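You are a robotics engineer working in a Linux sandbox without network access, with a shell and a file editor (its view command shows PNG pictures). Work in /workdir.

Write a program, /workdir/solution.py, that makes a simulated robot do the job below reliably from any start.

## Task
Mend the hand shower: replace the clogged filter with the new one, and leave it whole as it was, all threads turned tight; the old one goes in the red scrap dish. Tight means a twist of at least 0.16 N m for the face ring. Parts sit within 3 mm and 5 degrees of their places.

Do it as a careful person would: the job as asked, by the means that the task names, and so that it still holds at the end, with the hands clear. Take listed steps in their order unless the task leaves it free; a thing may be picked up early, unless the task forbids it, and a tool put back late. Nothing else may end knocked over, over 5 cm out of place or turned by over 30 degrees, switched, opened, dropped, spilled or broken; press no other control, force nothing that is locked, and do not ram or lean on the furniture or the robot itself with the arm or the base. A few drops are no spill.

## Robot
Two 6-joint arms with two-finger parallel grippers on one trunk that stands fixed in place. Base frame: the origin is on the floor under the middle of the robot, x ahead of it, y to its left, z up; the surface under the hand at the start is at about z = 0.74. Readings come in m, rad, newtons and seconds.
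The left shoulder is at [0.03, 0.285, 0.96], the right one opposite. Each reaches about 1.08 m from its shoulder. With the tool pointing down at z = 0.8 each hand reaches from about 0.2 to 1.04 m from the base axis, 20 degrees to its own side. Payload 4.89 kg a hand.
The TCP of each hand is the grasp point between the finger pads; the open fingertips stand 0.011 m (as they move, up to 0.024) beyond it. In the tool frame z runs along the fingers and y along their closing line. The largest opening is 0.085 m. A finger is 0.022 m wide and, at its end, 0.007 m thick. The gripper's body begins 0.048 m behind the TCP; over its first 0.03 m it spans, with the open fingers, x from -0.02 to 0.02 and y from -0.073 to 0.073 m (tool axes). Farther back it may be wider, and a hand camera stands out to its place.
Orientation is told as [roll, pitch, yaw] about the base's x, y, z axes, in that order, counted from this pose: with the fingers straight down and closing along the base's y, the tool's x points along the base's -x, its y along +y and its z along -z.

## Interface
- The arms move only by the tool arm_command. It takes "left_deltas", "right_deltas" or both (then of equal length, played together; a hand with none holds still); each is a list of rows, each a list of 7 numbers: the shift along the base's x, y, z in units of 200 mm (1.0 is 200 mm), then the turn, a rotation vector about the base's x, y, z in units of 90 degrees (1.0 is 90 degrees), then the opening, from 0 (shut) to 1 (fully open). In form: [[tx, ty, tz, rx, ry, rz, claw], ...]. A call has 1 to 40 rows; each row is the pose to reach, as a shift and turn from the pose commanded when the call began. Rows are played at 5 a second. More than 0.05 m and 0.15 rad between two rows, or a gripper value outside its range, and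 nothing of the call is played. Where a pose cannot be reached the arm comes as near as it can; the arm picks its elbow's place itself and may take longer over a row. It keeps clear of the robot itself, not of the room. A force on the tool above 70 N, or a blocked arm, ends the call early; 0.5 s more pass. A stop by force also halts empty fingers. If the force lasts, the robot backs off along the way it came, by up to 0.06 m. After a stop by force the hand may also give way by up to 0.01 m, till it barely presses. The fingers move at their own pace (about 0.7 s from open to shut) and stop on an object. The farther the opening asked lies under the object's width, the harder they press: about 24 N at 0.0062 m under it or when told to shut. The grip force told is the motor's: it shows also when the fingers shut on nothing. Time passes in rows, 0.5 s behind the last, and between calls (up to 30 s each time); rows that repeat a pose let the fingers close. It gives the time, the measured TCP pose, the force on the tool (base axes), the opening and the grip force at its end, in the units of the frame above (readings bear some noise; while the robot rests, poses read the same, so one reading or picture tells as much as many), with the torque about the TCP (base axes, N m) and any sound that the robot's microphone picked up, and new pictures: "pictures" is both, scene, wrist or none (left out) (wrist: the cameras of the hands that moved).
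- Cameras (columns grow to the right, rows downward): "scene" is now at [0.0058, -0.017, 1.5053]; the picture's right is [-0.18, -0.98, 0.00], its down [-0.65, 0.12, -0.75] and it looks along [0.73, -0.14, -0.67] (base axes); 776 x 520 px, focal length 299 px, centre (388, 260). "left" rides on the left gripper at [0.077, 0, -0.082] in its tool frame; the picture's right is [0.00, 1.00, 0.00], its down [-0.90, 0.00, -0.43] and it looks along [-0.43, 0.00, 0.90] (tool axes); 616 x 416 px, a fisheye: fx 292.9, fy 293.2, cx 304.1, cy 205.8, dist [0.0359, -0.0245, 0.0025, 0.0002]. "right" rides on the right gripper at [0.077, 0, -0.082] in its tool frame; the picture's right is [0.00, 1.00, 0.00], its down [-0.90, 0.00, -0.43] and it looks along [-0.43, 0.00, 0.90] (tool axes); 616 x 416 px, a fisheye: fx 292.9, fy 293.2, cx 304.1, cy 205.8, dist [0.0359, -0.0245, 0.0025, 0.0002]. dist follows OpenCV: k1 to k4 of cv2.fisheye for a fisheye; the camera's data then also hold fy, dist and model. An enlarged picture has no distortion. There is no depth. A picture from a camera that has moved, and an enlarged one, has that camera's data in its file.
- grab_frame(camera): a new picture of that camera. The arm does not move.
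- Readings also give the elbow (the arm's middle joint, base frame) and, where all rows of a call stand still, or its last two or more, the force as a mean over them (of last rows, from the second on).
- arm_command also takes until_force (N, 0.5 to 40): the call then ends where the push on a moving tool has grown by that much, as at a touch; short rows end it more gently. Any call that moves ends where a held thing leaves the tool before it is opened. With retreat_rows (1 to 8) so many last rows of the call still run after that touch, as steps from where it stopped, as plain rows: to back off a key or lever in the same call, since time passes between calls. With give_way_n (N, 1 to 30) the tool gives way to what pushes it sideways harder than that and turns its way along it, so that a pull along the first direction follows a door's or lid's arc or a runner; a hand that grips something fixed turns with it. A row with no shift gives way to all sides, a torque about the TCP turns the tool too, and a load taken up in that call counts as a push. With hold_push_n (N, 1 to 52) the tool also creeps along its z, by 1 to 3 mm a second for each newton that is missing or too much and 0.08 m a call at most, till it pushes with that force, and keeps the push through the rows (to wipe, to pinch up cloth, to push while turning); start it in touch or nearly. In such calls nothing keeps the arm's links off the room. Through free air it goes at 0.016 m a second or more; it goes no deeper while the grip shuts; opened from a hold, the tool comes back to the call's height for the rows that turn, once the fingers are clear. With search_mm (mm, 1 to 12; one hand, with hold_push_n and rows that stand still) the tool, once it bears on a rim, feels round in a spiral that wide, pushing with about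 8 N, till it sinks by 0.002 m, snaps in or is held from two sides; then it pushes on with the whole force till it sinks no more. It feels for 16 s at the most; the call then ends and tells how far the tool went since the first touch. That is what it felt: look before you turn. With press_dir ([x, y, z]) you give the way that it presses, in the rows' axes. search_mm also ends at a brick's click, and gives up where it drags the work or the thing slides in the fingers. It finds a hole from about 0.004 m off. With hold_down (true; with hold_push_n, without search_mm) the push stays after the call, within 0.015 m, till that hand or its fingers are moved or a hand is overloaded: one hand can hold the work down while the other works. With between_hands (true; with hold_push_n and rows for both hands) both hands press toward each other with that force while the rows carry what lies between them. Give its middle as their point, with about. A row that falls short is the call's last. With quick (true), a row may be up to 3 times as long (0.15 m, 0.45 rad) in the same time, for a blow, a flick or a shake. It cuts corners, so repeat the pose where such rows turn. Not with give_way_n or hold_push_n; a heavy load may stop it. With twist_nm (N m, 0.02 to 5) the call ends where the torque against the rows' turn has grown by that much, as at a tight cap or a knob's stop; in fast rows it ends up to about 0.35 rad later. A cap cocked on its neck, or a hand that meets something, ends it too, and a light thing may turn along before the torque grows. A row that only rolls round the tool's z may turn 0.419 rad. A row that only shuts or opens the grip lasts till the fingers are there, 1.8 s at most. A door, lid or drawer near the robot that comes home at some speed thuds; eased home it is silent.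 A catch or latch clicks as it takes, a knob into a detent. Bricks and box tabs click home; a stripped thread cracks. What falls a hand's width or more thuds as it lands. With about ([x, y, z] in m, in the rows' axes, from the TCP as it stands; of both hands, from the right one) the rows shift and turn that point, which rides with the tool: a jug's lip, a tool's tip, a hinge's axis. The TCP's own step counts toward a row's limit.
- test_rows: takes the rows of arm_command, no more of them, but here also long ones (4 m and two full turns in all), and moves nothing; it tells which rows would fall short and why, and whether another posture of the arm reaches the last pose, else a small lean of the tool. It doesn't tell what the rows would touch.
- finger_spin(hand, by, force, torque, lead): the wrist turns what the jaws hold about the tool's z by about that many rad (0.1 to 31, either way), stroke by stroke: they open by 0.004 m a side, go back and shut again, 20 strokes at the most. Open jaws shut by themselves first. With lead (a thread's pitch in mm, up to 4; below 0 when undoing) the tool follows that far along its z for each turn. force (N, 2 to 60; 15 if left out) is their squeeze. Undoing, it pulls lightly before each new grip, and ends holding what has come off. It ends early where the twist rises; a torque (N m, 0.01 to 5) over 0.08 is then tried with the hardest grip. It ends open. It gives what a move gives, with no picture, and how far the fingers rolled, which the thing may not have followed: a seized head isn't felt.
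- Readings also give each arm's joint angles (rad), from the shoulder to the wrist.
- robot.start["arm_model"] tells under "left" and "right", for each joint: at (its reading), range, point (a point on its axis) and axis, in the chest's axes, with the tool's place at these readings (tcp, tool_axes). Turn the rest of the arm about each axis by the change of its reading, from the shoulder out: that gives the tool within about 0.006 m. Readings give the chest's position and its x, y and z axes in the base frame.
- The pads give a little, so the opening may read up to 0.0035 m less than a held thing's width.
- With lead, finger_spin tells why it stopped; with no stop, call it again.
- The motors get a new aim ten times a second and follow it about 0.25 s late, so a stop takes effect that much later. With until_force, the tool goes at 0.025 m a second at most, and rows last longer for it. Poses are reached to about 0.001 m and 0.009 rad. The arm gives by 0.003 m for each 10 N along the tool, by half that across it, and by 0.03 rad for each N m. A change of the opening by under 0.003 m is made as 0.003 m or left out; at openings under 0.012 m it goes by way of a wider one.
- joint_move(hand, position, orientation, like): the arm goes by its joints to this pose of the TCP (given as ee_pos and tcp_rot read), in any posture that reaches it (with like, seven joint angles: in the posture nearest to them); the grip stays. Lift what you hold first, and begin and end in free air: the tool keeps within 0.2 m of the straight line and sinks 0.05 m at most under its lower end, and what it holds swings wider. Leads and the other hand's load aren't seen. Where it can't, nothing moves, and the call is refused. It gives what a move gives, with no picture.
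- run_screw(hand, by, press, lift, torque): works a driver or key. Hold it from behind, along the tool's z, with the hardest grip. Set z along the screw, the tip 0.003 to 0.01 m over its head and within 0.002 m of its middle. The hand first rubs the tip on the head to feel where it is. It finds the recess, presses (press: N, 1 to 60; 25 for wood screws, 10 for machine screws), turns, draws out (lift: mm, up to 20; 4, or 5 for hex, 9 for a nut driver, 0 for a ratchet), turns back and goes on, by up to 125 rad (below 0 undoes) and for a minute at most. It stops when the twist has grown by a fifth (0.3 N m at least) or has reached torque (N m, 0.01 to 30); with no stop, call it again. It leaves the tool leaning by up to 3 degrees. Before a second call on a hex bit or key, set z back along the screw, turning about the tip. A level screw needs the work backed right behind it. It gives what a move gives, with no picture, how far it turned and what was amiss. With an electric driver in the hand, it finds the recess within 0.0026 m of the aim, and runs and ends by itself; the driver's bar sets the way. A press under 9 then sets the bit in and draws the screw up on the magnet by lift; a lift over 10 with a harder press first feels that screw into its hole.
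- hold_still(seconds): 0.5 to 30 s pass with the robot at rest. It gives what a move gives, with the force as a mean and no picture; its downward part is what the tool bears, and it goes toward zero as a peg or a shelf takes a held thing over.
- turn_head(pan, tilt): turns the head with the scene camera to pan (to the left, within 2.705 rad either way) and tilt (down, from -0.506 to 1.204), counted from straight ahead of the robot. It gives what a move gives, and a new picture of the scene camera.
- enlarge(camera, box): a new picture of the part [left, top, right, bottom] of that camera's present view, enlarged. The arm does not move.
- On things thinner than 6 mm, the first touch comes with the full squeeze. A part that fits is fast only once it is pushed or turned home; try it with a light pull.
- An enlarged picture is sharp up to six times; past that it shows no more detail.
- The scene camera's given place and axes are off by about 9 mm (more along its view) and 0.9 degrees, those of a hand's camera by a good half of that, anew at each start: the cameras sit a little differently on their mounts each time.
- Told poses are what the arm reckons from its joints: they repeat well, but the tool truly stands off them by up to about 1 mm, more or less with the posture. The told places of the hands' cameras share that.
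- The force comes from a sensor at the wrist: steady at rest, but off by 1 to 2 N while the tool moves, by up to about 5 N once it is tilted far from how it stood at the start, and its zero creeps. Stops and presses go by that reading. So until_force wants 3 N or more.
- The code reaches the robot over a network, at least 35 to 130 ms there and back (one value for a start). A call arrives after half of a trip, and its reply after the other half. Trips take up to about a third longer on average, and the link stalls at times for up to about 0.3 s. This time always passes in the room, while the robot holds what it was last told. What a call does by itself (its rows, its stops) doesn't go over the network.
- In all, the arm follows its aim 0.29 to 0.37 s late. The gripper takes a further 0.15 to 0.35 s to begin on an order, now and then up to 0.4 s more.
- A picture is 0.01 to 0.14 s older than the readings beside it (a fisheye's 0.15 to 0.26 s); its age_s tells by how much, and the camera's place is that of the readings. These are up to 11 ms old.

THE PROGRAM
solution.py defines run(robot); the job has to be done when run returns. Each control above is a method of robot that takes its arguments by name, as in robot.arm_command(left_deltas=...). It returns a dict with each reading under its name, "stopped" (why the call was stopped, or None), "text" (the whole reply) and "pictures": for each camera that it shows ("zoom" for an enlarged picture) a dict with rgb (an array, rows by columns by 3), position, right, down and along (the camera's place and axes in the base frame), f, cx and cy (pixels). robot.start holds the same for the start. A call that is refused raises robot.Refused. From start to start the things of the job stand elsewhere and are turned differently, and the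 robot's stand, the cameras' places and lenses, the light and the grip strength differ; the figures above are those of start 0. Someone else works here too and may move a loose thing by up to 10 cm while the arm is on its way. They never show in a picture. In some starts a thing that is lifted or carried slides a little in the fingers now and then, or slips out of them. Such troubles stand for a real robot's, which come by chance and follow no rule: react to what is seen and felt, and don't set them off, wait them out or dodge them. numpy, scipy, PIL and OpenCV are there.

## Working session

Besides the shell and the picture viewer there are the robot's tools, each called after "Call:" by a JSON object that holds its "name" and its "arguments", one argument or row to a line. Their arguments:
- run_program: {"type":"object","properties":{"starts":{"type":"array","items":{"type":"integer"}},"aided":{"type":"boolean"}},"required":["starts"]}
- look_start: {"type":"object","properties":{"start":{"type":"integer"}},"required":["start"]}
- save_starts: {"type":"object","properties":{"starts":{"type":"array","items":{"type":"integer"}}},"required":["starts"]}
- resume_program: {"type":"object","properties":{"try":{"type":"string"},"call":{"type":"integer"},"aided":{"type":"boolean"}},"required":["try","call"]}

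Start 0 reads:
t: 0.0
left_ee_pos: [0.6224, 0.1582, 1.0191]
left_tcp_rot: [0.0, 0.0, 0.0]
left_contact_force: [0.1, -0.1, 0.0]
left_wrist_torque: [0.01, 0.01, 0.0]
left_finger_gap: 0.0853
left_grasp_force: 0.1
left_joint angles: [0.218, 0.305, 0.0, 1.534, 1.841, 1.571, 0.216]
left_elbow: [0.183, 0.386, 1.365]
right_ee_pos: [0.6613, -0.4609, 1.0849]
right_tcp_rot: [0.0, -0.002, -0.002]
right_contact_force: [-0.1, 0.0, 0.2]
right_wrist_torque: [0.0, -0.02, 0.0]
right_finger_gap: 0.0853
right_grasp_force: 0.2
right_joint angles: [-0.291, 0.234, 0.0, 1.457, 1.691, 1.571, -0.291]
right_elbow: [0.1561, -0.4421, 1.3729]
chest position: [-0.0001, 0.0002, 0.96]
chest axes: [[1.0, -0.0002, 0.0], [0.0002, 1.0, 0.0], [0.0, 0.0, 1.0]]
head pan, tilt: [-0.183, 0.728]
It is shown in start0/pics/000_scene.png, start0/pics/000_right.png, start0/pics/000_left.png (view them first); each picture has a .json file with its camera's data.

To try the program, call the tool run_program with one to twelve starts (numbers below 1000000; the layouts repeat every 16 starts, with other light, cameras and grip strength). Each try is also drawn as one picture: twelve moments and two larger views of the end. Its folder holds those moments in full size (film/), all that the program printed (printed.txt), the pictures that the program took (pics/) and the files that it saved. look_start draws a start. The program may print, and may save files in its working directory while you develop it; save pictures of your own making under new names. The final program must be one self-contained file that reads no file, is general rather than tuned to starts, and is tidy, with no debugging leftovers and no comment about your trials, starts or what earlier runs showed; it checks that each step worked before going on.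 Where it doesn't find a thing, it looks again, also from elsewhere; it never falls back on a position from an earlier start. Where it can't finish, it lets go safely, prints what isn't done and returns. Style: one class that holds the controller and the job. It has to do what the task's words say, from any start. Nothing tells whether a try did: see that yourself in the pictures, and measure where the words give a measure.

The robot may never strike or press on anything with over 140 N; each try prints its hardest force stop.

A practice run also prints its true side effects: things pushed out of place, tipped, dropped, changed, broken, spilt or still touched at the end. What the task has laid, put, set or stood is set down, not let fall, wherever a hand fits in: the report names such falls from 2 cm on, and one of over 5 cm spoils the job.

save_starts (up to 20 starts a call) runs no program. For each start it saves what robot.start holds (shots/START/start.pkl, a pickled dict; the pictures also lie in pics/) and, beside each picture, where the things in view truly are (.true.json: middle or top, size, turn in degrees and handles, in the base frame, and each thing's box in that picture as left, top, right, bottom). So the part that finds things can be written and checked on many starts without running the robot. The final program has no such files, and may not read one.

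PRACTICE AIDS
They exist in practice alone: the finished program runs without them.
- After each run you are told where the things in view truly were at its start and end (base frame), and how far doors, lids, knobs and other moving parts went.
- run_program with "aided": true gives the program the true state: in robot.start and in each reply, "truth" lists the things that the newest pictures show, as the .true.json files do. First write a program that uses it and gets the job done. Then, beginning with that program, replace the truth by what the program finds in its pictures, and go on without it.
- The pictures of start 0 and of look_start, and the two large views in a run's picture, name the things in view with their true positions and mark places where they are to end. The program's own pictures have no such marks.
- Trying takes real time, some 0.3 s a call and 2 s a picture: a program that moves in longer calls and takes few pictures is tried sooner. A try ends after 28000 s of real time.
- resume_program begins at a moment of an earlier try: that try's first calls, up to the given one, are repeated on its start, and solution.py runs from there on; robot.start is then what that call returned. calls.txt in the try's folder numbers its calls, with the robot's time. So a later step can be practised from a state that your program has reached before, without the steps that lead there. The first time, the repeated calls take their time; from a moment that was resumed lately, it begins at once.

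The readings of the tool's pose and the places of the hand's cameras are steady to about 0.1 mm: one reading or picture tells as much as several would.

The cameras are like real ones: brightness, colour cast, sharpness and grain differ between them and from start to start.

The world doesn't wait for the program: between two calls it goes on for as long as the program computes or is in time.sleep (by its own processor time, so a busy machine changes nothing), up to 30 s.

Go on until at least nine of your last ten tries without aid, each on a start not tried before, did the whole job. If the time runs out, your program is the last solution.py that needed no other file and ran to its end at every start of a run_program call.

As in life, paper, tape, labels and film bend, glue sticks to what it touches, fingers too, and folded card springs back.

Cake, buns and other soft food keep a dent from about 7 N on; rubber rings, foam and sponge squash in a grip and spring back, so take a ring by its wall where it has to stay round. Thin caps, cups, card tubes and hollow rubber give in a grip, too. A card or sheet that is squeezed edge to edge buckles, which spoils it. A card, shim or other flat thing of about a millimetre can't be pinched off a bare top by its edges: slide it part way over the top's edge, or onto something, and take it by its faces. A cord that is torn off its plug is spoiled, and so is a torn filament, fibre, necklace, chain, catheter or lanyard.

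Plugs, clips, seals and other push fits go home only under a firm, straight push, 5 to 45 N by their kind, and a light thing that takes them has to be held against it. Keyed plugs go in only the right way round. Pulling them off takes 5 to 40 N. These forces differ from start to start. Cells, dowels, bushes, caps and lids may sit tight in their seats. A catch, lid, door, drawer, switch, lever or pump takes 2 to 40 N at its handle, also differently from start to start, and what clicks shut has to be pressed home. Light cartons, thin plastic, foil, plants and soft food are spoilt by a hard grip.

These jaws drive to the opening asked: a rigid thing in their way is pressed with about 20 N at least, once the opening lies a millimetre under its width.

```bash
cd /workdir; ls -laR . | head -50; cat start0/pics/*.json
```

```text
.:
total 16
drwxr-xr-x  4 agent agent 4096 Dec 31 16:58 .
drwxr-xr-x 22 root  root  4096 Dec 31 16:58 ..
drwxr-xr-x  2 agent agent 4096 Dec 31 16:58 pics
drwxr-xr-x  3 agent agent 4096 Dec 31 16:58 start0

./pics:
total 8
drwxr-xr-x 2 agent agent 4096 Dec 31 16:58 .
drwxr-xr-x 4 agent agent 4096 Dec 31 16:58 ..

./start0:
total 12
drwxr-xr-x 3 agent agent 4096 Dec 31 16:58 .
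drwxr-xr-x 4 agent agent 4096 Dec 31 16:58 ..
drwxr-xr-x 2 agent agent 4096 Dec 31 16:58 pics

./start0/pics:
total 1252
drwxr-xr-x 2 agent agent   4096 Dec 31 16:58 .
drwxr-xr-x 3 agent agent   4096 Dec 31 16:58 ..
-rw-r--r-- 1 agent agent    273 Jan  1  1970 000_left.json
-rw-r--r-- 1 agent agent 344577 Jan  1  1970 000_left.png
-rw-r--r-- 1 agent agent    273 Jan  1  1970 000_right.json
-rw-r--r-- 1 agent agent 343838 Jan  1  1970 000_right.png
-rw-r--r-- 1 agent agent    195 Jan  1  1970 000_scene.json
-rw-r--r-- 1 agent agent 567144 Jan  1  1970 000_scene.png
{"position": [0.5465, 0.1583, 1.1013], "right": [0.0016, 1.0, -0.0002], "down": [0.9024, -0.0013, 0.4309], "along": [0.4309, -0.0009, -0.9024], "f": 292.9, "cx": 304.1, "cy": 205.8, "fy": 293.2, "dist": [0.0359, -0.0245, 0.0025, 0.0002], "model": "fisheye", "age_s": 0.181}{"position": [0.5831, -0.4605, 1.1659], "right": [0.0022, 1.0, 0.0004], "down": [0.9022, -0.0022, 0.4312], "along": [0.4312, -0.0006, -0.9023], "f": 292.9, "cx": 304.1, "cy": 205.8, "fy": 293.2, "dist": [0.0359, -0.0245, 0.0025, 0.0002], "model": "fisheye", "age_s": 0.233}{"position": [0.0058, -0.017, 1.5053], "right": [-0.182, -0.9833, 0.0], "down": [-0.6539, 0.121, -0.7468], "along": [0.7343, -0.1359, -0.665], "f": 299.4, "cx": 388.0, "cy": 260.0, "age_s": 0.12}
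```

View /workdir/start0/pics/000_scene.png

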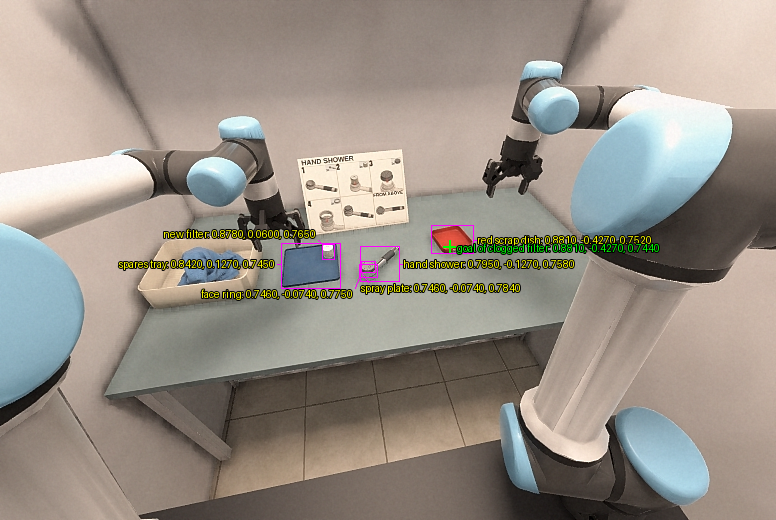

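View /workdir/start0/pics/000_right.png

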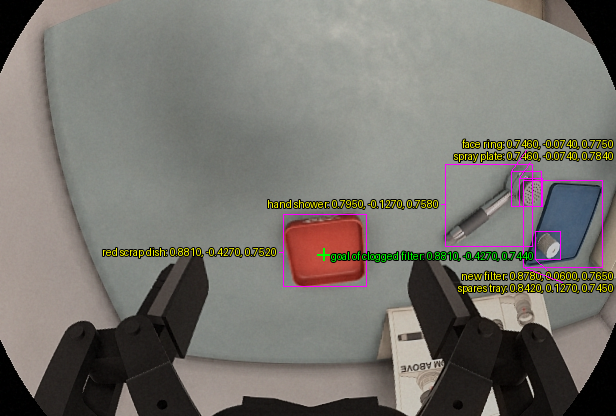

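View /workdir/start0/pics/000_left.png

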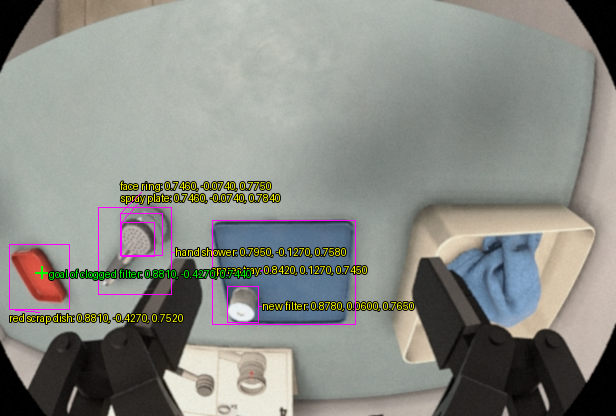

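Call:
{"name": "save_starts", "arguments": {
  "starts": [0,1,2,3,4,5,6,7,8,9,10,11,12,13,14,15]
}}

```text
shots/0: start.pkl, pics/000_scene.true.json, pics/000_right.true.json, pics/000_left.true.json
shots/1: start.pkl, pics/000_scene.true.json, pics/000_right.true.json, pics/000_left.true.json
shots/2: start.pkl, pics/000_scene.true.json, pics/000_right.true.json, pics/000_left.true.json
shots/3: start.pkl, pics/000_scene.true.json, pics/000_right.true.json, pics/000_left.true.json
shots/4: start.pkl, pics/000_scene.true.json, pics/000_right.true.json, pics/000_left.true.json
shots/5: start.pkl, pics/000_scene.true.json, pics/000_right.true.json, pics/000_left.true.json
shots/6: start.pkl, pics/000_scene.true.json, pics/000_right.true.json, pics/000_left.true.json
shots/7: start.pkl, pics/000_scene.true.json, pics/000_right.true.json, pics/000_left.true.json
shots/8: start.pkl, pics/000_scene.true.json, pics/000_right.true.json, pics/000_left.true.json
shots/9: start.pkl, pics/000_scene.true.json, pics/000_right.true.json, pics/000_left.true.json
shots/10: start.pkl, pics/000_scene.true.json, pics/000_right.true.json, pics/000_left.true.json
shots/11: start.pkl, pics/000_scene.true.json, pics/000_right.true.json, pics/000_left.true.json
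shots/12: start.pkl, pics/000_scene.true.json, pics/000_right.true.json, pics/000_left.true.json
shots/13: start.pkl, pics/000_scene.true.json, pics/000_right.true.json, pics/000_left.true.json
shots/14: start.pkl, pics/000_scene.true.json, pics/000_right.true.json, pics/000_left.true.json
shots/15: start.pkl, pics/000_scene.true.json, pics/000_right.true.json, pics/000_left.true.json
```

```bash
cd /workdir; ls -R shots | head -40; cat shots/0/pics/*scene*.true.json; nproc; python -c "import cv2,scipy,numpy,sys;print(cv2.__version__,scipy.__version__,numpy.__version__,sys.version)"
```

```text
shots:
0
1
10
11
12
13
14
15
2
3
4
5
6
7
8
9

shots/0:
pics
start.pkl

shots/0/pics:
000_left.json
000_left.png
000_left.true.json
000_right.json
000_right.png
000_right.true.json
000_scene.json
000_scene.png
000_scene.true.json

shots/1:
pics
start.pkl

shots/1/pics:
000_left.json
000_left.png
{"time_s": 0.0, "things": [{"name": "hand shower", "centre": [0.795, -0.127, 0.758], "size": [0.204, 0.058, 0.036], "yaw": -48.0, "tilt": 0, "foot_top_z": [0.74, 0.776], "box": [360, 246, 399, 281]}, {"name": "new filter", "centre": [0.878, 0.06, 0.765], "size": [0.04, 0.04, 0.04], "yaw": 132.0, "tilt": 0, "foot_top_z": [0.745, 0.785], "box": [322, 244, 334, 259]}, {"name": "spray plate", "centre": [0.746, -0.074, 0.784], "size": [0.052, 0.051, 0.017], "yaw": -48.0, "tilt": 0, "foot_top_z": [0.776, 0.793], "box": [361, 261, 375, 272]}, {"name": "face ring", "centre": [0.746, -0.074, 0.775], "size": [0.059, 0.059, 0.017], "yaw": -48.0, "tilt": 0, "foot_top_z": [0.766, 0.783], "box": [359, 264, 377, 277]}, {"name": "red scrap dish", "top": [0.881, -0.427, 0.744], "size": [0.116, 0.116], "yaw": -81.0}, {"name": "spares tray", "centre": [0.842, 0.127, 0.745], "size": [0.2, 0.2, 0.011], "yaw":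 -89.0, "tilt": 0, "foot_top_z": [0.74, 0.751], "box": [281, 243, 340, 288]}, {"name": "red scrap dish", "centre": [0.881, -0.427, 0.752], "size": [0.13, 0.13, 0.025], "yaw": -81.0, "tilt": 0, "foot_top_z": [0.74, 0.765], "box": [431, 225, 473, 253]}]}2
4.12.0 1.16.1 2.3.5 3.13.15 (main, Aug  5 2026, 12:25:43) [GCC 15.3.0]
```

```bash
cd /workdir; cat > tools_dump.py <<'E'
import pickle,json,glob,numpy as np
np.set_printoptions(precision=3,suppress=True)
for s in range(16):
    d=pickle.load(open(f'shots/{s}/start.pkl','rb'))
    if s==0:
        for k,v in d.items():
            if k=='pictures':
                for c,p in v.items(): print(c,{a:(b.shape if a=='rgb' else b) for a,b in p.items()})
            else: print(k,repr(v))
    T={}
    for f in glob.glob(f'shots/{s}/pics/*.true.json'):
        for t in json.load(open(f))['things']:
            if 'centre' in t: T[t['name']]=t
    print('---',s,d['left_ee_pos'],d['right_ee_pos'],d.get('head pan, tilt'))
    for n,t in T.items(): print('   ',n,t['centre'],t['size'],t['yaw'],t['foot_top_z'])
E
python tools_dump.py
```

```text
stopped None
text 't: 0.0\nleft_ee_pos: [0.6224, 0.1582, 1.0191]\nleft_tcp_rot: [0.0, 0.0, 0.0]\nleft_contact_force: [0.1, -0.1, 0.0]\nleft_wrist_torque: [0.01, 0.01, 0.0]\nleft_finger_gap: 0.0853\nleft_grasp_force: 0.1\nleft_joint angles: [0.218, 0.305, 0.0, 1.534, 1.841, 1.571, 0.216]\nleft_elbow: [0.183, 0.386, 1.365]\nright_ee_pos: [0.6613, -0.4609, 1.0849]\nright_tcp_rot: [0.0, -0.002, -0.002]\nright_contact_force: [-0.1, 0.0, 0.2]\nright_wrist_torque: [0.0, -0.02, 0.0]\nright_finger_gap: 0.0853\nright_grasp_force: 0.2\nright_joint angles: [-0.291, 0.234, 0.0, 1.457, 1.691, 1.571, -0.291]\nright_elbow: [0.1561, -0.4421, 1.3729]\nchest position: [-0.0001, 0.0002, 0.96]\nchest axes: [[1.0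, -0.0002, 0.0], [0.0002, 1.0, 0.0], [0.0, 0.0, 1.0]]\nhead pan, tilt: [-0.183, 0.728]'
t 0.0
left_ee_pos [0.6224, 0.1582, 1.0191]
left_tcp_rot [0.0, 0.0, 0.0]
left_contact_force [0.1, -0.1, 0.0]
left_wrist_torque [0.01, 0.01, 0.0]
left_finger_gap 0.0853
left_grasp_force 0.1
left_joint angles [0.218, 0.305, 0.0, 1.534, 1.841, 1.571, 0.216]
left_elbow [0.183, 0.386, 1.365]
right_ee_pos [0.6613, -0.4609, 1.0849]
right_tcp_rot [0.0, -0.002, -0.002]
right_contact_force [-0.1, 0.0, 0.2]
right_wrist_torque [0.0, -0.02, 0.0]
right_finger_gap 0.0853
right_grasp_force 0.2
right_joint angles [-0.291, 0.234, 0.0, 1.457, 1.691, 1.571, -0.291]
right_elbow [0.1561, -0.4421, 1.3729]
chest position [-0.0001, 0.0002, 0.96]
chest axes [[1.0, -0.0002, 0.0], [0.0002, 1.0, 0.0], [0.0, 0.0, 1.0]]
head pan, tilt [-0.183, 0.728]
scene {'position': array([ 0.006, -0.017,  1.505]), 'right': array([-0.182, -0.983,  0.   ]), 'down': array([-0.654,  0.121, -0.747]), 'along': array([ 0.734, -0.136, -0.665]), 'f': 299.4, 'cx': 388.0, 'cy': 260.0, 'age_s': 0.12, 'rgb': (520, 776, 3)}
right {'position': array([ 0.583, -0.461,  1.166]), 'right': array([0.002, 1.   , 0.   ]), 'down': array([ 0.902, -0.002,  0.431]), 'along': array([ 0.431, -0.001, -0.902]), 'f': 292.9, 'cx': 304.1, 'cy': 205.8, 'fy': 293.2, 'dist': array([ 0.036, -0.025,  0.003,  0.   ]), 'model': 'fisheye', 'age_s': 0.233, 'rgb': (416, 616, 3)}
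left {'position': array([0.546, 0.158, 1.101]), 'right': array([ 0.002,  1.   , -0.   ]), 'down': array([ 0.902, -0.001,  0.431]), 'along': array([ 0.431, -0.001, -0.902]), 'f': 292.9, 'cx': 304.1, 'cy': 205.8, 'fy': 293.2, 'dist': array([ 0.036, -0.025,  0.003,  0.   ]), 'model': 'fisheye', 'age_s': 0.181, 'rgb': (416, 616, 3)}
arm_model {'left': {'at': [0.21747, 0.30526, 0.00017, 1.53467, 1.84045, 1.57045, 0.21677], 'range': [[-2.96706, 2.96706], [-1.65806, 1.95477], [0.0, 0.0], [0.03491, 2.86234], [-1.15192, 4.76475], [-2.96706, 2.96706], [-3.05433, 3.05433]], 'point': [[0.06, 0.42, 0.0], [0.0302, 0.2852, 0.0], [0.0302, 0.2852, 0.0], [0.1832, 0.3856, 0.4054], [0.5522, 0.3041, 0.3011], [0.5248, 0.1801, 0.3011], [0.6225, 0.1585, 0.2012]], 'axis': [[0.0, 0.0, -1.0], [0.2157, 0.9765, 0.0], [0.0, 0.0, 0.0], [0.2157, 0.9765, 0.0], [-0.2157, -0.9765, 0.0], [0.9765, -0.2157, 0.0006], [-0.0005, 0.0004, 1.0]], 'slides': [False, False, False, False, False, False, False], 'tcp': [0.6226, 0.1584, 0.0591], 'tool_axes': [[-1.0, 0.0006, -0.0005], [0.0006, 1.0, -0.0004], [0.0005, -0.0004, -1.0]]}, 'right': {'at': [-0.29199, 0.23335, 0.0, 1.45665, 1.6907, 1.5701, -0.29077], 'range': [[-2.96706, 2.96706], [-1.65806, 1.95477], [0.0, 0.0], [0.03491, 2.86234], [-1.15192, 4.76475], [-2.96706, 2.96706], [-3.05433, 3.05433]], 'point': [[0.06, -0.42, 0.0], [0.0997, -0.2878, 0.0], [0.0997, -0.2878, 0.0], [0.1562, -0.4416, 0.4135], [0.5289, -0.5536, 0.3668], [0.5655, -0.432, 0.3668], [0.6613, -0.4607, 0.2669]], 'axis': [[0.0, 0.0, 1.0], [0.2878, 0.9577, 0.0], [0.0, 0.0, 0.0], [0.2878, 0.9577, 0.0], [-0.2878, -0.9577, 0.0], [-0.9577, 0.2878, -0.0007], [0.0009, 0.0005, -1.0]], 'slides': [False, False, False, False, False, False, False], 'tcp': [0.6614, -0.4607, 0.1249], 'tool_axes': [[-1.0, 0.0012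, -0.0009], [0.0012, 1.0, 0.0005], [0.0009, 0.0005, -1.0]]}}
--- 0 [0.6224, 0.1582, 1.0191] [0.6613, -0.4609, 1.0849] [-0.183, 0.728]
    hand shower [0.795, -0.127, 0.758] [0.204, 0.058, 0.036] -48.0 [0.74, 0.776]
    new filter [0.878, 0.06, 0.765] [0.04, 0.04, 0.04] 132.0 [0.745, 0.785]
    spray plate [0.746, -0.074, 0.784] [0.052, 0.051, 0.017] -48.0 [0.776, 0.793]
    face ring [0.746, -0.074, 0.775] [0.059, 0.059, 0.017] -48.0 [0.766, 0.783]
    spares tray [0.842, 0.127, 0.745] [0.2, 0.2, 0.011] -89.0 [0.74, 0.751]
    red scrap dish [0.881, -0.427, 0.752] [0.13, 0.13, 0.025] -81.0 [0.74, 0.765]
--- 1 [0.6584, 0.2005, 1.0168] [0.5462, -0.335, 1.0494] [-0.063, 0.661]
    hand shower [0.9, -0.205, 0.758] [0.204, 0.058, 0.036] -101.0 [0.74, 0.776]
    new filter [0.867, 0.064, 0.765] [0.04, 0.04, 0.04] 23.0 [0.745, 0.785]
    spray plate [0.914, -0.135, 0.784] [0.052, 0.051, 0.017] -101.0 [0.776, 0.793]
    face ring [0.914, -0.135, 0.775] [0.059, 0.059, 0.017] -101.0 [0.766, 0.783]
    spares tray [0.855, 0.095, 0.745] [0.2, 0.2, 0.011] -90.0 [0.74, 0.751]
    wash tub [0.84, 0.47, 0.785] [0.32, 0.25, 0.09] -90.0 [0.74, 0.83]Traceback (most recent call last):
  File "/workdir/tools_dump.py", line 15, in <module>
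    for n,t in T.items(): print('   ',n,t['centre'],t['size'],t['yaw'],t['foot_top_z'])
                                                    ~^^^^^^^^
KeyError: 'size'
```

```bash
cd /workdir; python -c "
import cv2,numpy as np
for k in range(4):
    ims=[cv2.imread(f'shots/{s}/pics/000_scene.png') for s in range(4*k,4*k+4)]
    cv2.imwrite(f'pics/m{k}.png',np.vstack([np.hstack(ims[:2]),np.hstack(ims[2:])]))
"
```

```text
(no output)
```

```bash
cd /workdir; sed -i "s/t\['centre'\],t\['size'\],t\['yaw'\],t\['foot_top_z'\]/t['centre'],t.get('size'),t.get('yaw'),t.get('foot_top_z')/; s/if s==0/if s==-1/" tools_dump.py; python tools_dump.py
```

```text
--- 0 [0.6224, 0.1582, 1.0191] [0.6613, -0.4609, 1.0849] [-0.183, 0.728]
    hand shower [0.795, -0.127, 0.758] [0.204, 0.058, 0.036] -48.0 [0.74, 0.776]
    new filter [0.878, 0.06, 0.765] [0.04, 0.04, 0.04] 132.0 [0.745, 0.785]
    spray plate [0.746, -0.074, 0.784] [0.052, 0.051, 0.017] -48.0 [0.776, 0.793]
    face ring [0.746, -0.074, 0.775] [0.059, 0.059, 0.017] -48.0 [0.766, 0.783]
    spares tray [0.842, 0.127, 0.745] [0.2, 0.2, 0.011] -89.0 [0.74, 0.751]
    red scrap dish [0.881, -0.427, 0.752] [0.13, 0.13, 0.025] -81.0 [0.74, 0.765]
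--- 1 [0.6584, 0.2005, 1.0168] [0.5462, -0.335, 1.0494] [-0.063, 0.661]
    hand shower [0.9, -0.205, 0.758] [0.204, 0.058, 0.036] -101.0 [0.74, 0.776]
    new filter [0.867, 0.064, 0.765] [0.04, 0.04, 0.04] 23.0 [0.745, 0.785]
    spray plate [0.914, -0.135, 0.784] [0.052, 0.051, 0.017] -101.0 [0.776, 0.793]
    face ring [0.914, -0.135, 0.775] [0.059, 0.059, 0.017] -101.0 [0.766, 0.783]
    spares tray [0.855, 0.095, 0.745] [0.2, 0.2, 0.011] -90.0 [0.74, 0.751]
    wash tub [0.84, 0.47, 0.785] [0.32, 0.25, 0.09] -90.0 [0.74, 0.83]
    blue pyjama top [0.843, 0.479, 0.776] None None None
--- 2 [0.54, 0.1518, 1.0445] [0.6184, -0.3184, 1.0063] [-0.22, 0.712]
    hand shower [0.839, -0.174, 0.758] [0.204, 0.058, 0.036] -117.0 [0.74, 0.776]
    new filter [0.828, 0.116, 0.765] [0.04, 0.04, 0.04] -18.0 [0.745, 0.785]
    spray plate [0.871, -0.11, 0.784] [0.052, 0.051, 0.017] -117.0 [0.776, 0.793]
    face ring [0.871, -0.11, 0.775] [0.059, 0.059, 0.017] -117.0 [0.766, 0.783]
    red scrap dish [0.907, -0.404, 0.752] [0.13, 0.13, 0.025] -84.0 [0.74, 0.765]
    spares tray [0.862, 0.088, 0.745] [0.2, 0.2, 0.011] -86.0 [0.74, 0.751]
--- 3 [0.5374, 0.1587, 1.0143] [0.576, -0.2818, 0.9904] [-0.061, 0.771]
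    hand shower [0.754, -0.085, 0.758] [0.204, 0.058, 0.036] -102.0 [0.74, 0.776]
    new filter [0.814, 0.128, 0.765] [0.04, 0.04, 0.04] -104.0 [0.745, 0.785]
    spray plate [0.769, -0.015, 0.784] [0.052, 0.051, 0.017] -102.0 [0.776, 0.793]
    face ring [0.769, -0.015, 0.775] [0.059, 0.059, 0.017] -102.0 [0.766, 0.783]
    red scrap dish [0.882, -0.355, 0.752] [0.13, 0.13, 0.025] -107.0 [0.74, 0.765]
    spares tray [0.849, 0.193, 0.745] [0.2, 0.2, 0.011] -88.0 [0.74, 0.751]
--- 4 [0.5477, 0.1183, 1.0771] [0.6206, -0.3724, 1.0509] [-0.227, 0.7]
    hand shower [0.83, -0.239, 0.758] [0.204, 0.058, 0.036] -89.0 [0.74, 0.776]
    new filter [0.86, 0.071, 0.765] [0.04, 0.04, 0.04] -22.0 [0.745, 0.785]
    spray plate [0.829, -0.167, 0.784] [0.052, 0.051, 0.017] -89.0 [0.776, 0.793]
    face ring [0.829, -0.167, 0.775] [0.059, 0.059, 0.017] -89.0 [0.766, 0.783]
    red scrap dish [0.916, -0.465, 0.752] [0.13, 0.13, 0.025] -118.0 [0.74, 0.765]
--- 5 [0.6269, 0.083, 0.9909] [0.6057, -0.3929, 0.9897] [-0.002, 0.469]
    hand shower [0.871, -0.188, 0.758] [0.204, 0.058, 0.036] -77.0 [0.74, 0.776]
    new filter [0.884, 0.03, 0.765] [0.04, 0.04, 0.04] -77.0 [0.745, 0.785]
    spray plate [0.855, -0.118, 0.784] [0.052, 0.051, 0.017] -77.0 [0.776, 0.793]
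    face ring [0.855, -0.118, 0.775] [0.059, 0.059, 0.017] -77.0 [0.766, 0.783]
    spares tray [0.907, 0.102, 0.745] [0.2, 0.2, 0.011] -95.0 [0.74, 0.751]
    red scrap dish [0.979, -0.411, 0.752] [0.13, 0.13, 0.025] -71.0 [0.74, 0.765]
--- 6 [0.5744, 0.1598, 1.0702] [0.6122, -0.3825, 1.0807] [-0.147, 0.71]
    hand shower [0.913, -0.195, 0.758] [0.204, 0.058, 0.036] -62.0 [0.74, 0.776]
    new filter [0.897, 0.045, 0.765] [0.04, 0.04, 0.04] 78.0 [0.745, 0.785]
    spray plate [0.88, -0.131, 0.784] [0.052, 0.051, 0.017] -62.0 [0.776, 0.793]
    face ring [0.88, -0.131, 0.775] [0.059, 0.059, 0.017] -62.0 [0.766, 0.783]
    spares tray [0.855, 0.095, 0.745] [0.2, 0.2, 0.011] -72.0 [0.74, 0.751]
    red scrap dish [0.902, -0.405, 0.752] [0.13, 0.13, 0.025] -110.0 [0.74, 0.765]
--- 7 [0.5515, 0.0985, 1.0379] [0.5933, -0.321, 1.0163] [-0.192, 0.761]
    hand shower [0.773, -0.144, 0.758] [0.204, 0.058, 0.036] -50.0 [0.74, 0.776]
    new filter [0.847, 0.092, 0.765] [0.04, 0.04, 0.04] 60.0 [0.745, 0.785]
    spray plate [0.727, -0.089, 0.784] [0.052, 0.051, 0.017] -50.0 [0.776, 0.793]
    face ring [0.727, -0.089, 0.775] [0.059, 0.059, 0.017] -50.0 [0.766, 0.783]
    red scrap dish [0.86, -0.356, 0.752] [0.13, 0.13, 0.025] -110.0 [0.74, 0.765]
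    spares tray [0.857, 0.121, 0.745] [0.2, 0.2, 0.011] -117.0 [0.74, 0.751]
--- 8 [0.5464, 0.1254, 1.0928] [0.6518, -0.3794, 1.0467] [-0.424, 0.75]
    hand shower [0.764, -0.183, 0.758] [0.204, 0.058, 0.036] -96.0 [0.74, 0.776]
    new filter [0.808, 0.093, 0.765] [0.04, 0.04, 0.04] -174.0 [0.745, 0.785]
    spray plate [0.771, -0.111, 0.784] [0.052, 0.051, 0.017] -96.0 [0.776, 0.793]
    face ring [0.771, -0.111, 0.775] [0.059, 0.059, 0.017] -96.0 [0.766, 0.783]
    red scrap dish [0.85, -0.411, 0.752] [0.13, 0.13, 0.025] -107.0 [0.74, 0.765]
--- 9 [0.6417, 0.0792, 1.0035] [0.5622, -0.4295, 1.0412] [-0.204, 0.74]
    hand shower [0.762, -0.188, 0.758] [0.204, 0.058, 0.036] -41.0 [0.74, 0.776]
    new filter [0.865, 0.121, 0.765] [0.04, 0.04, 0.04] -18.0 [0.745, 0.785]
    spray plate [0.708, -0.141, 0.784] [0.052, 0.051, 0.017] -41.0 [0.776, 0.793]
    face ring [0.708, -0.141, 0.775] [0.059, 0.059, 0.017] -41.0 [0.766, 0.783]
    spares tray [0.86, 0.082, 0.745] [0.2, 0.2, 0.011] -91.0 [0.74, 0.751]
    red scrap dish [0.88, -0.414, 0.752] [0.13, 0.13, 0.025] -86.0 [0.74, 0.765]
--- 10 [0.5541, 0.083, 0.9992] [0.483, -0.3637, 1.0197] [-0.127, 0.714]
    hand shower [0.819, -0.184, 0.758] [0.204, 0.058, 0.036] -115.0 [0.74, 0.776]
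    new filter [0.899, 0.095, 0.765] [0.04, 0.04, 0.04] -175.0 [0.745, 0.785]
    spray plate [0.85, -0.119, 0.784] [0.052, 0.051, 0.017] -115.0 [0.776, 0.793]
    face ring [0.85, -0.119, 0.775] [0.059, 0.059, 0.017] -115.0 [0.766, 0.783]
    spares tray [0.865, 0.072, 0.745] [0.2, 0.2, 0.011] -88.0 [0.74, 0.751]
--- 11 [0.5323, 0.1767, 1.089] [0.5555, -0.3537, 1.0523] [-0.126, 0.726]
    hand shower [0.82, -0.146, 0.758] [0.204, 0.058, 0.036] -128.0 [0.74, 0.776]
    new filter [0.898, 0.079, 0.765] [0.04, 0.04, 0.04] 177.0 [0.745, 0.785]
    spray plate [0.864, -0.089, 0.784] [0.052, 0.051, 0.017] -128.0 [0.776, 0.793]
    face ring [0.864, -0.089, 0.775] [0.059, 0.059, 0.017] -128.0 [0.766, 0.783]
--- 12 [0.572, 0.163, 1.0446] [0.5687, -0.364, 1.0234] [-0.106, 0.721]
    hand shower [0.808, -0.159, 0.758] [0.204, 0.058, 0.036] -89.0 [0.74, 0.776]
    new filter [0.789, 0.104, 0.765] [0.04, 0.04, 0.04] 31.0 [0.745, 0.785]
    spray plate [0.807, -0.087, 0.784] [0.052, 0.051, 0.017] -89.0 [0.776, 0.793]
    face ring [0.807, -0.087, 0.775] [0.059, 0.059, 0.017] -89.0 [0.766, 0.783]
    red scrap dish [0.856, -0.358, 0.752] [0.13, 0.13, 0.025] -94.0 [0.74, 0.765]
    spares tray [0.841, 0.105, 0.745] [0.2, 0.2, 0.011] -91.0 [0.74, 0.751]
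--- 13 [0.6419, 0.2129, 1.0067] [0.5778, -0.3024, 0.9949] [-0.209, 0.731]
    hand shower [0.775, -0.176, 0.758] [0.204, 0.058, 0.036] -65.0 [0.74, 0.776]
    new filter [0.87, 0.105, 0.765] [0.04, 0.04, 0.04] -177.0 [0.745, 0.785]
    spray plate [0.744, -0.111, 0.784] [0.052, 0.051, 0.017] -65.0 [0.776, 0.793]
    face ring [0.744, -0.111, 0.775] [0.059, 0.059, 0.017] -65.0 [0.766, 0.783]
    spares tray [0.848, 0.111, 0.745] [0.2, 0.2, 0.011] -87.0 [0.74, 0.751]
    wash tub [0.84, 0.47, 0.785] [0.32, 0.25, 0.09] -90.0 [0.74, 0.83]
    blue pyjama top [0.843, 0.479, 0.776] None None None
    red scrap dish [0.923, -0.43, 0.752] [0.13, 0.13, 0.025] -91.0 [0.74, 0.765]
--- 14 [0.6211, 0.1775, 0.9932] [0.6215, -0.46, 0.9961] [-0.037, 0.682]
    hand shower [0.877, -0.18, 0.758] [0.204, 0.058, 0.036] -71.0 [0.74, 0.776]
    new filter [0.776, 0.121, 0.765] [0.04, 0.04, 0.04] -83.0 [0.745, 0.785]
    spray plate [0.854, -0.112, 0.784] [0.052, 0.051, 0.017] -71.0 [0.776, 0.793]
    face ring [0.854, -0.112, 0.775] [0.059, 0.059, 0.017] -71.0 [0.766, 0.783]
    spares tray [0.846, 0.128, 0.745] [0.2, 0.2, 0.011] -103.0 [0.74, 0.751]
    red scrap dish [0.889, -0.385, 0.752] [0.13, 0.13, 0.025] -72.0 [0.74, 0.765]
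    wash tub [0.84, 0.47, 0.785] [0.32, 0.25, 0.09] -90.0 [0.74, 0.83]
    blue pyjama top [0.843, 0.479, 0.776] None None None
--- 15 [0.5558, 0.0693, 1.0615] [0.605, -0.4519, 1.066] [-0.162, 0.686]
    hand shower [0.895, -0.212, 0.758] [0.204, 0.058, 0.036] -89.0 [0.74, 0.776]
    new filter [0.843, 0.111, 0.765] [0.04, 0.04, 0.04] 19.0 [0.745, 0.785]
    spray plate [0.893, -0.14, 0.784] [0.052, 0.051, 0.017] -89.0 [0.776, 0.793]
    face ring [0.893, -0.14, 0.775] [0.059, 0.059, 0.017] -89.0 [0.766, 0.783]
    red scrap dish [0.848, -0.443, 0.752] [0.13, 0.13, 0.025] -115.0 [0.74, 0.765]
    spares tray [0.855, 0.095, 0.745] [0.2, 0.2, 0.011] -90.0 [0.74, 0.751]
```

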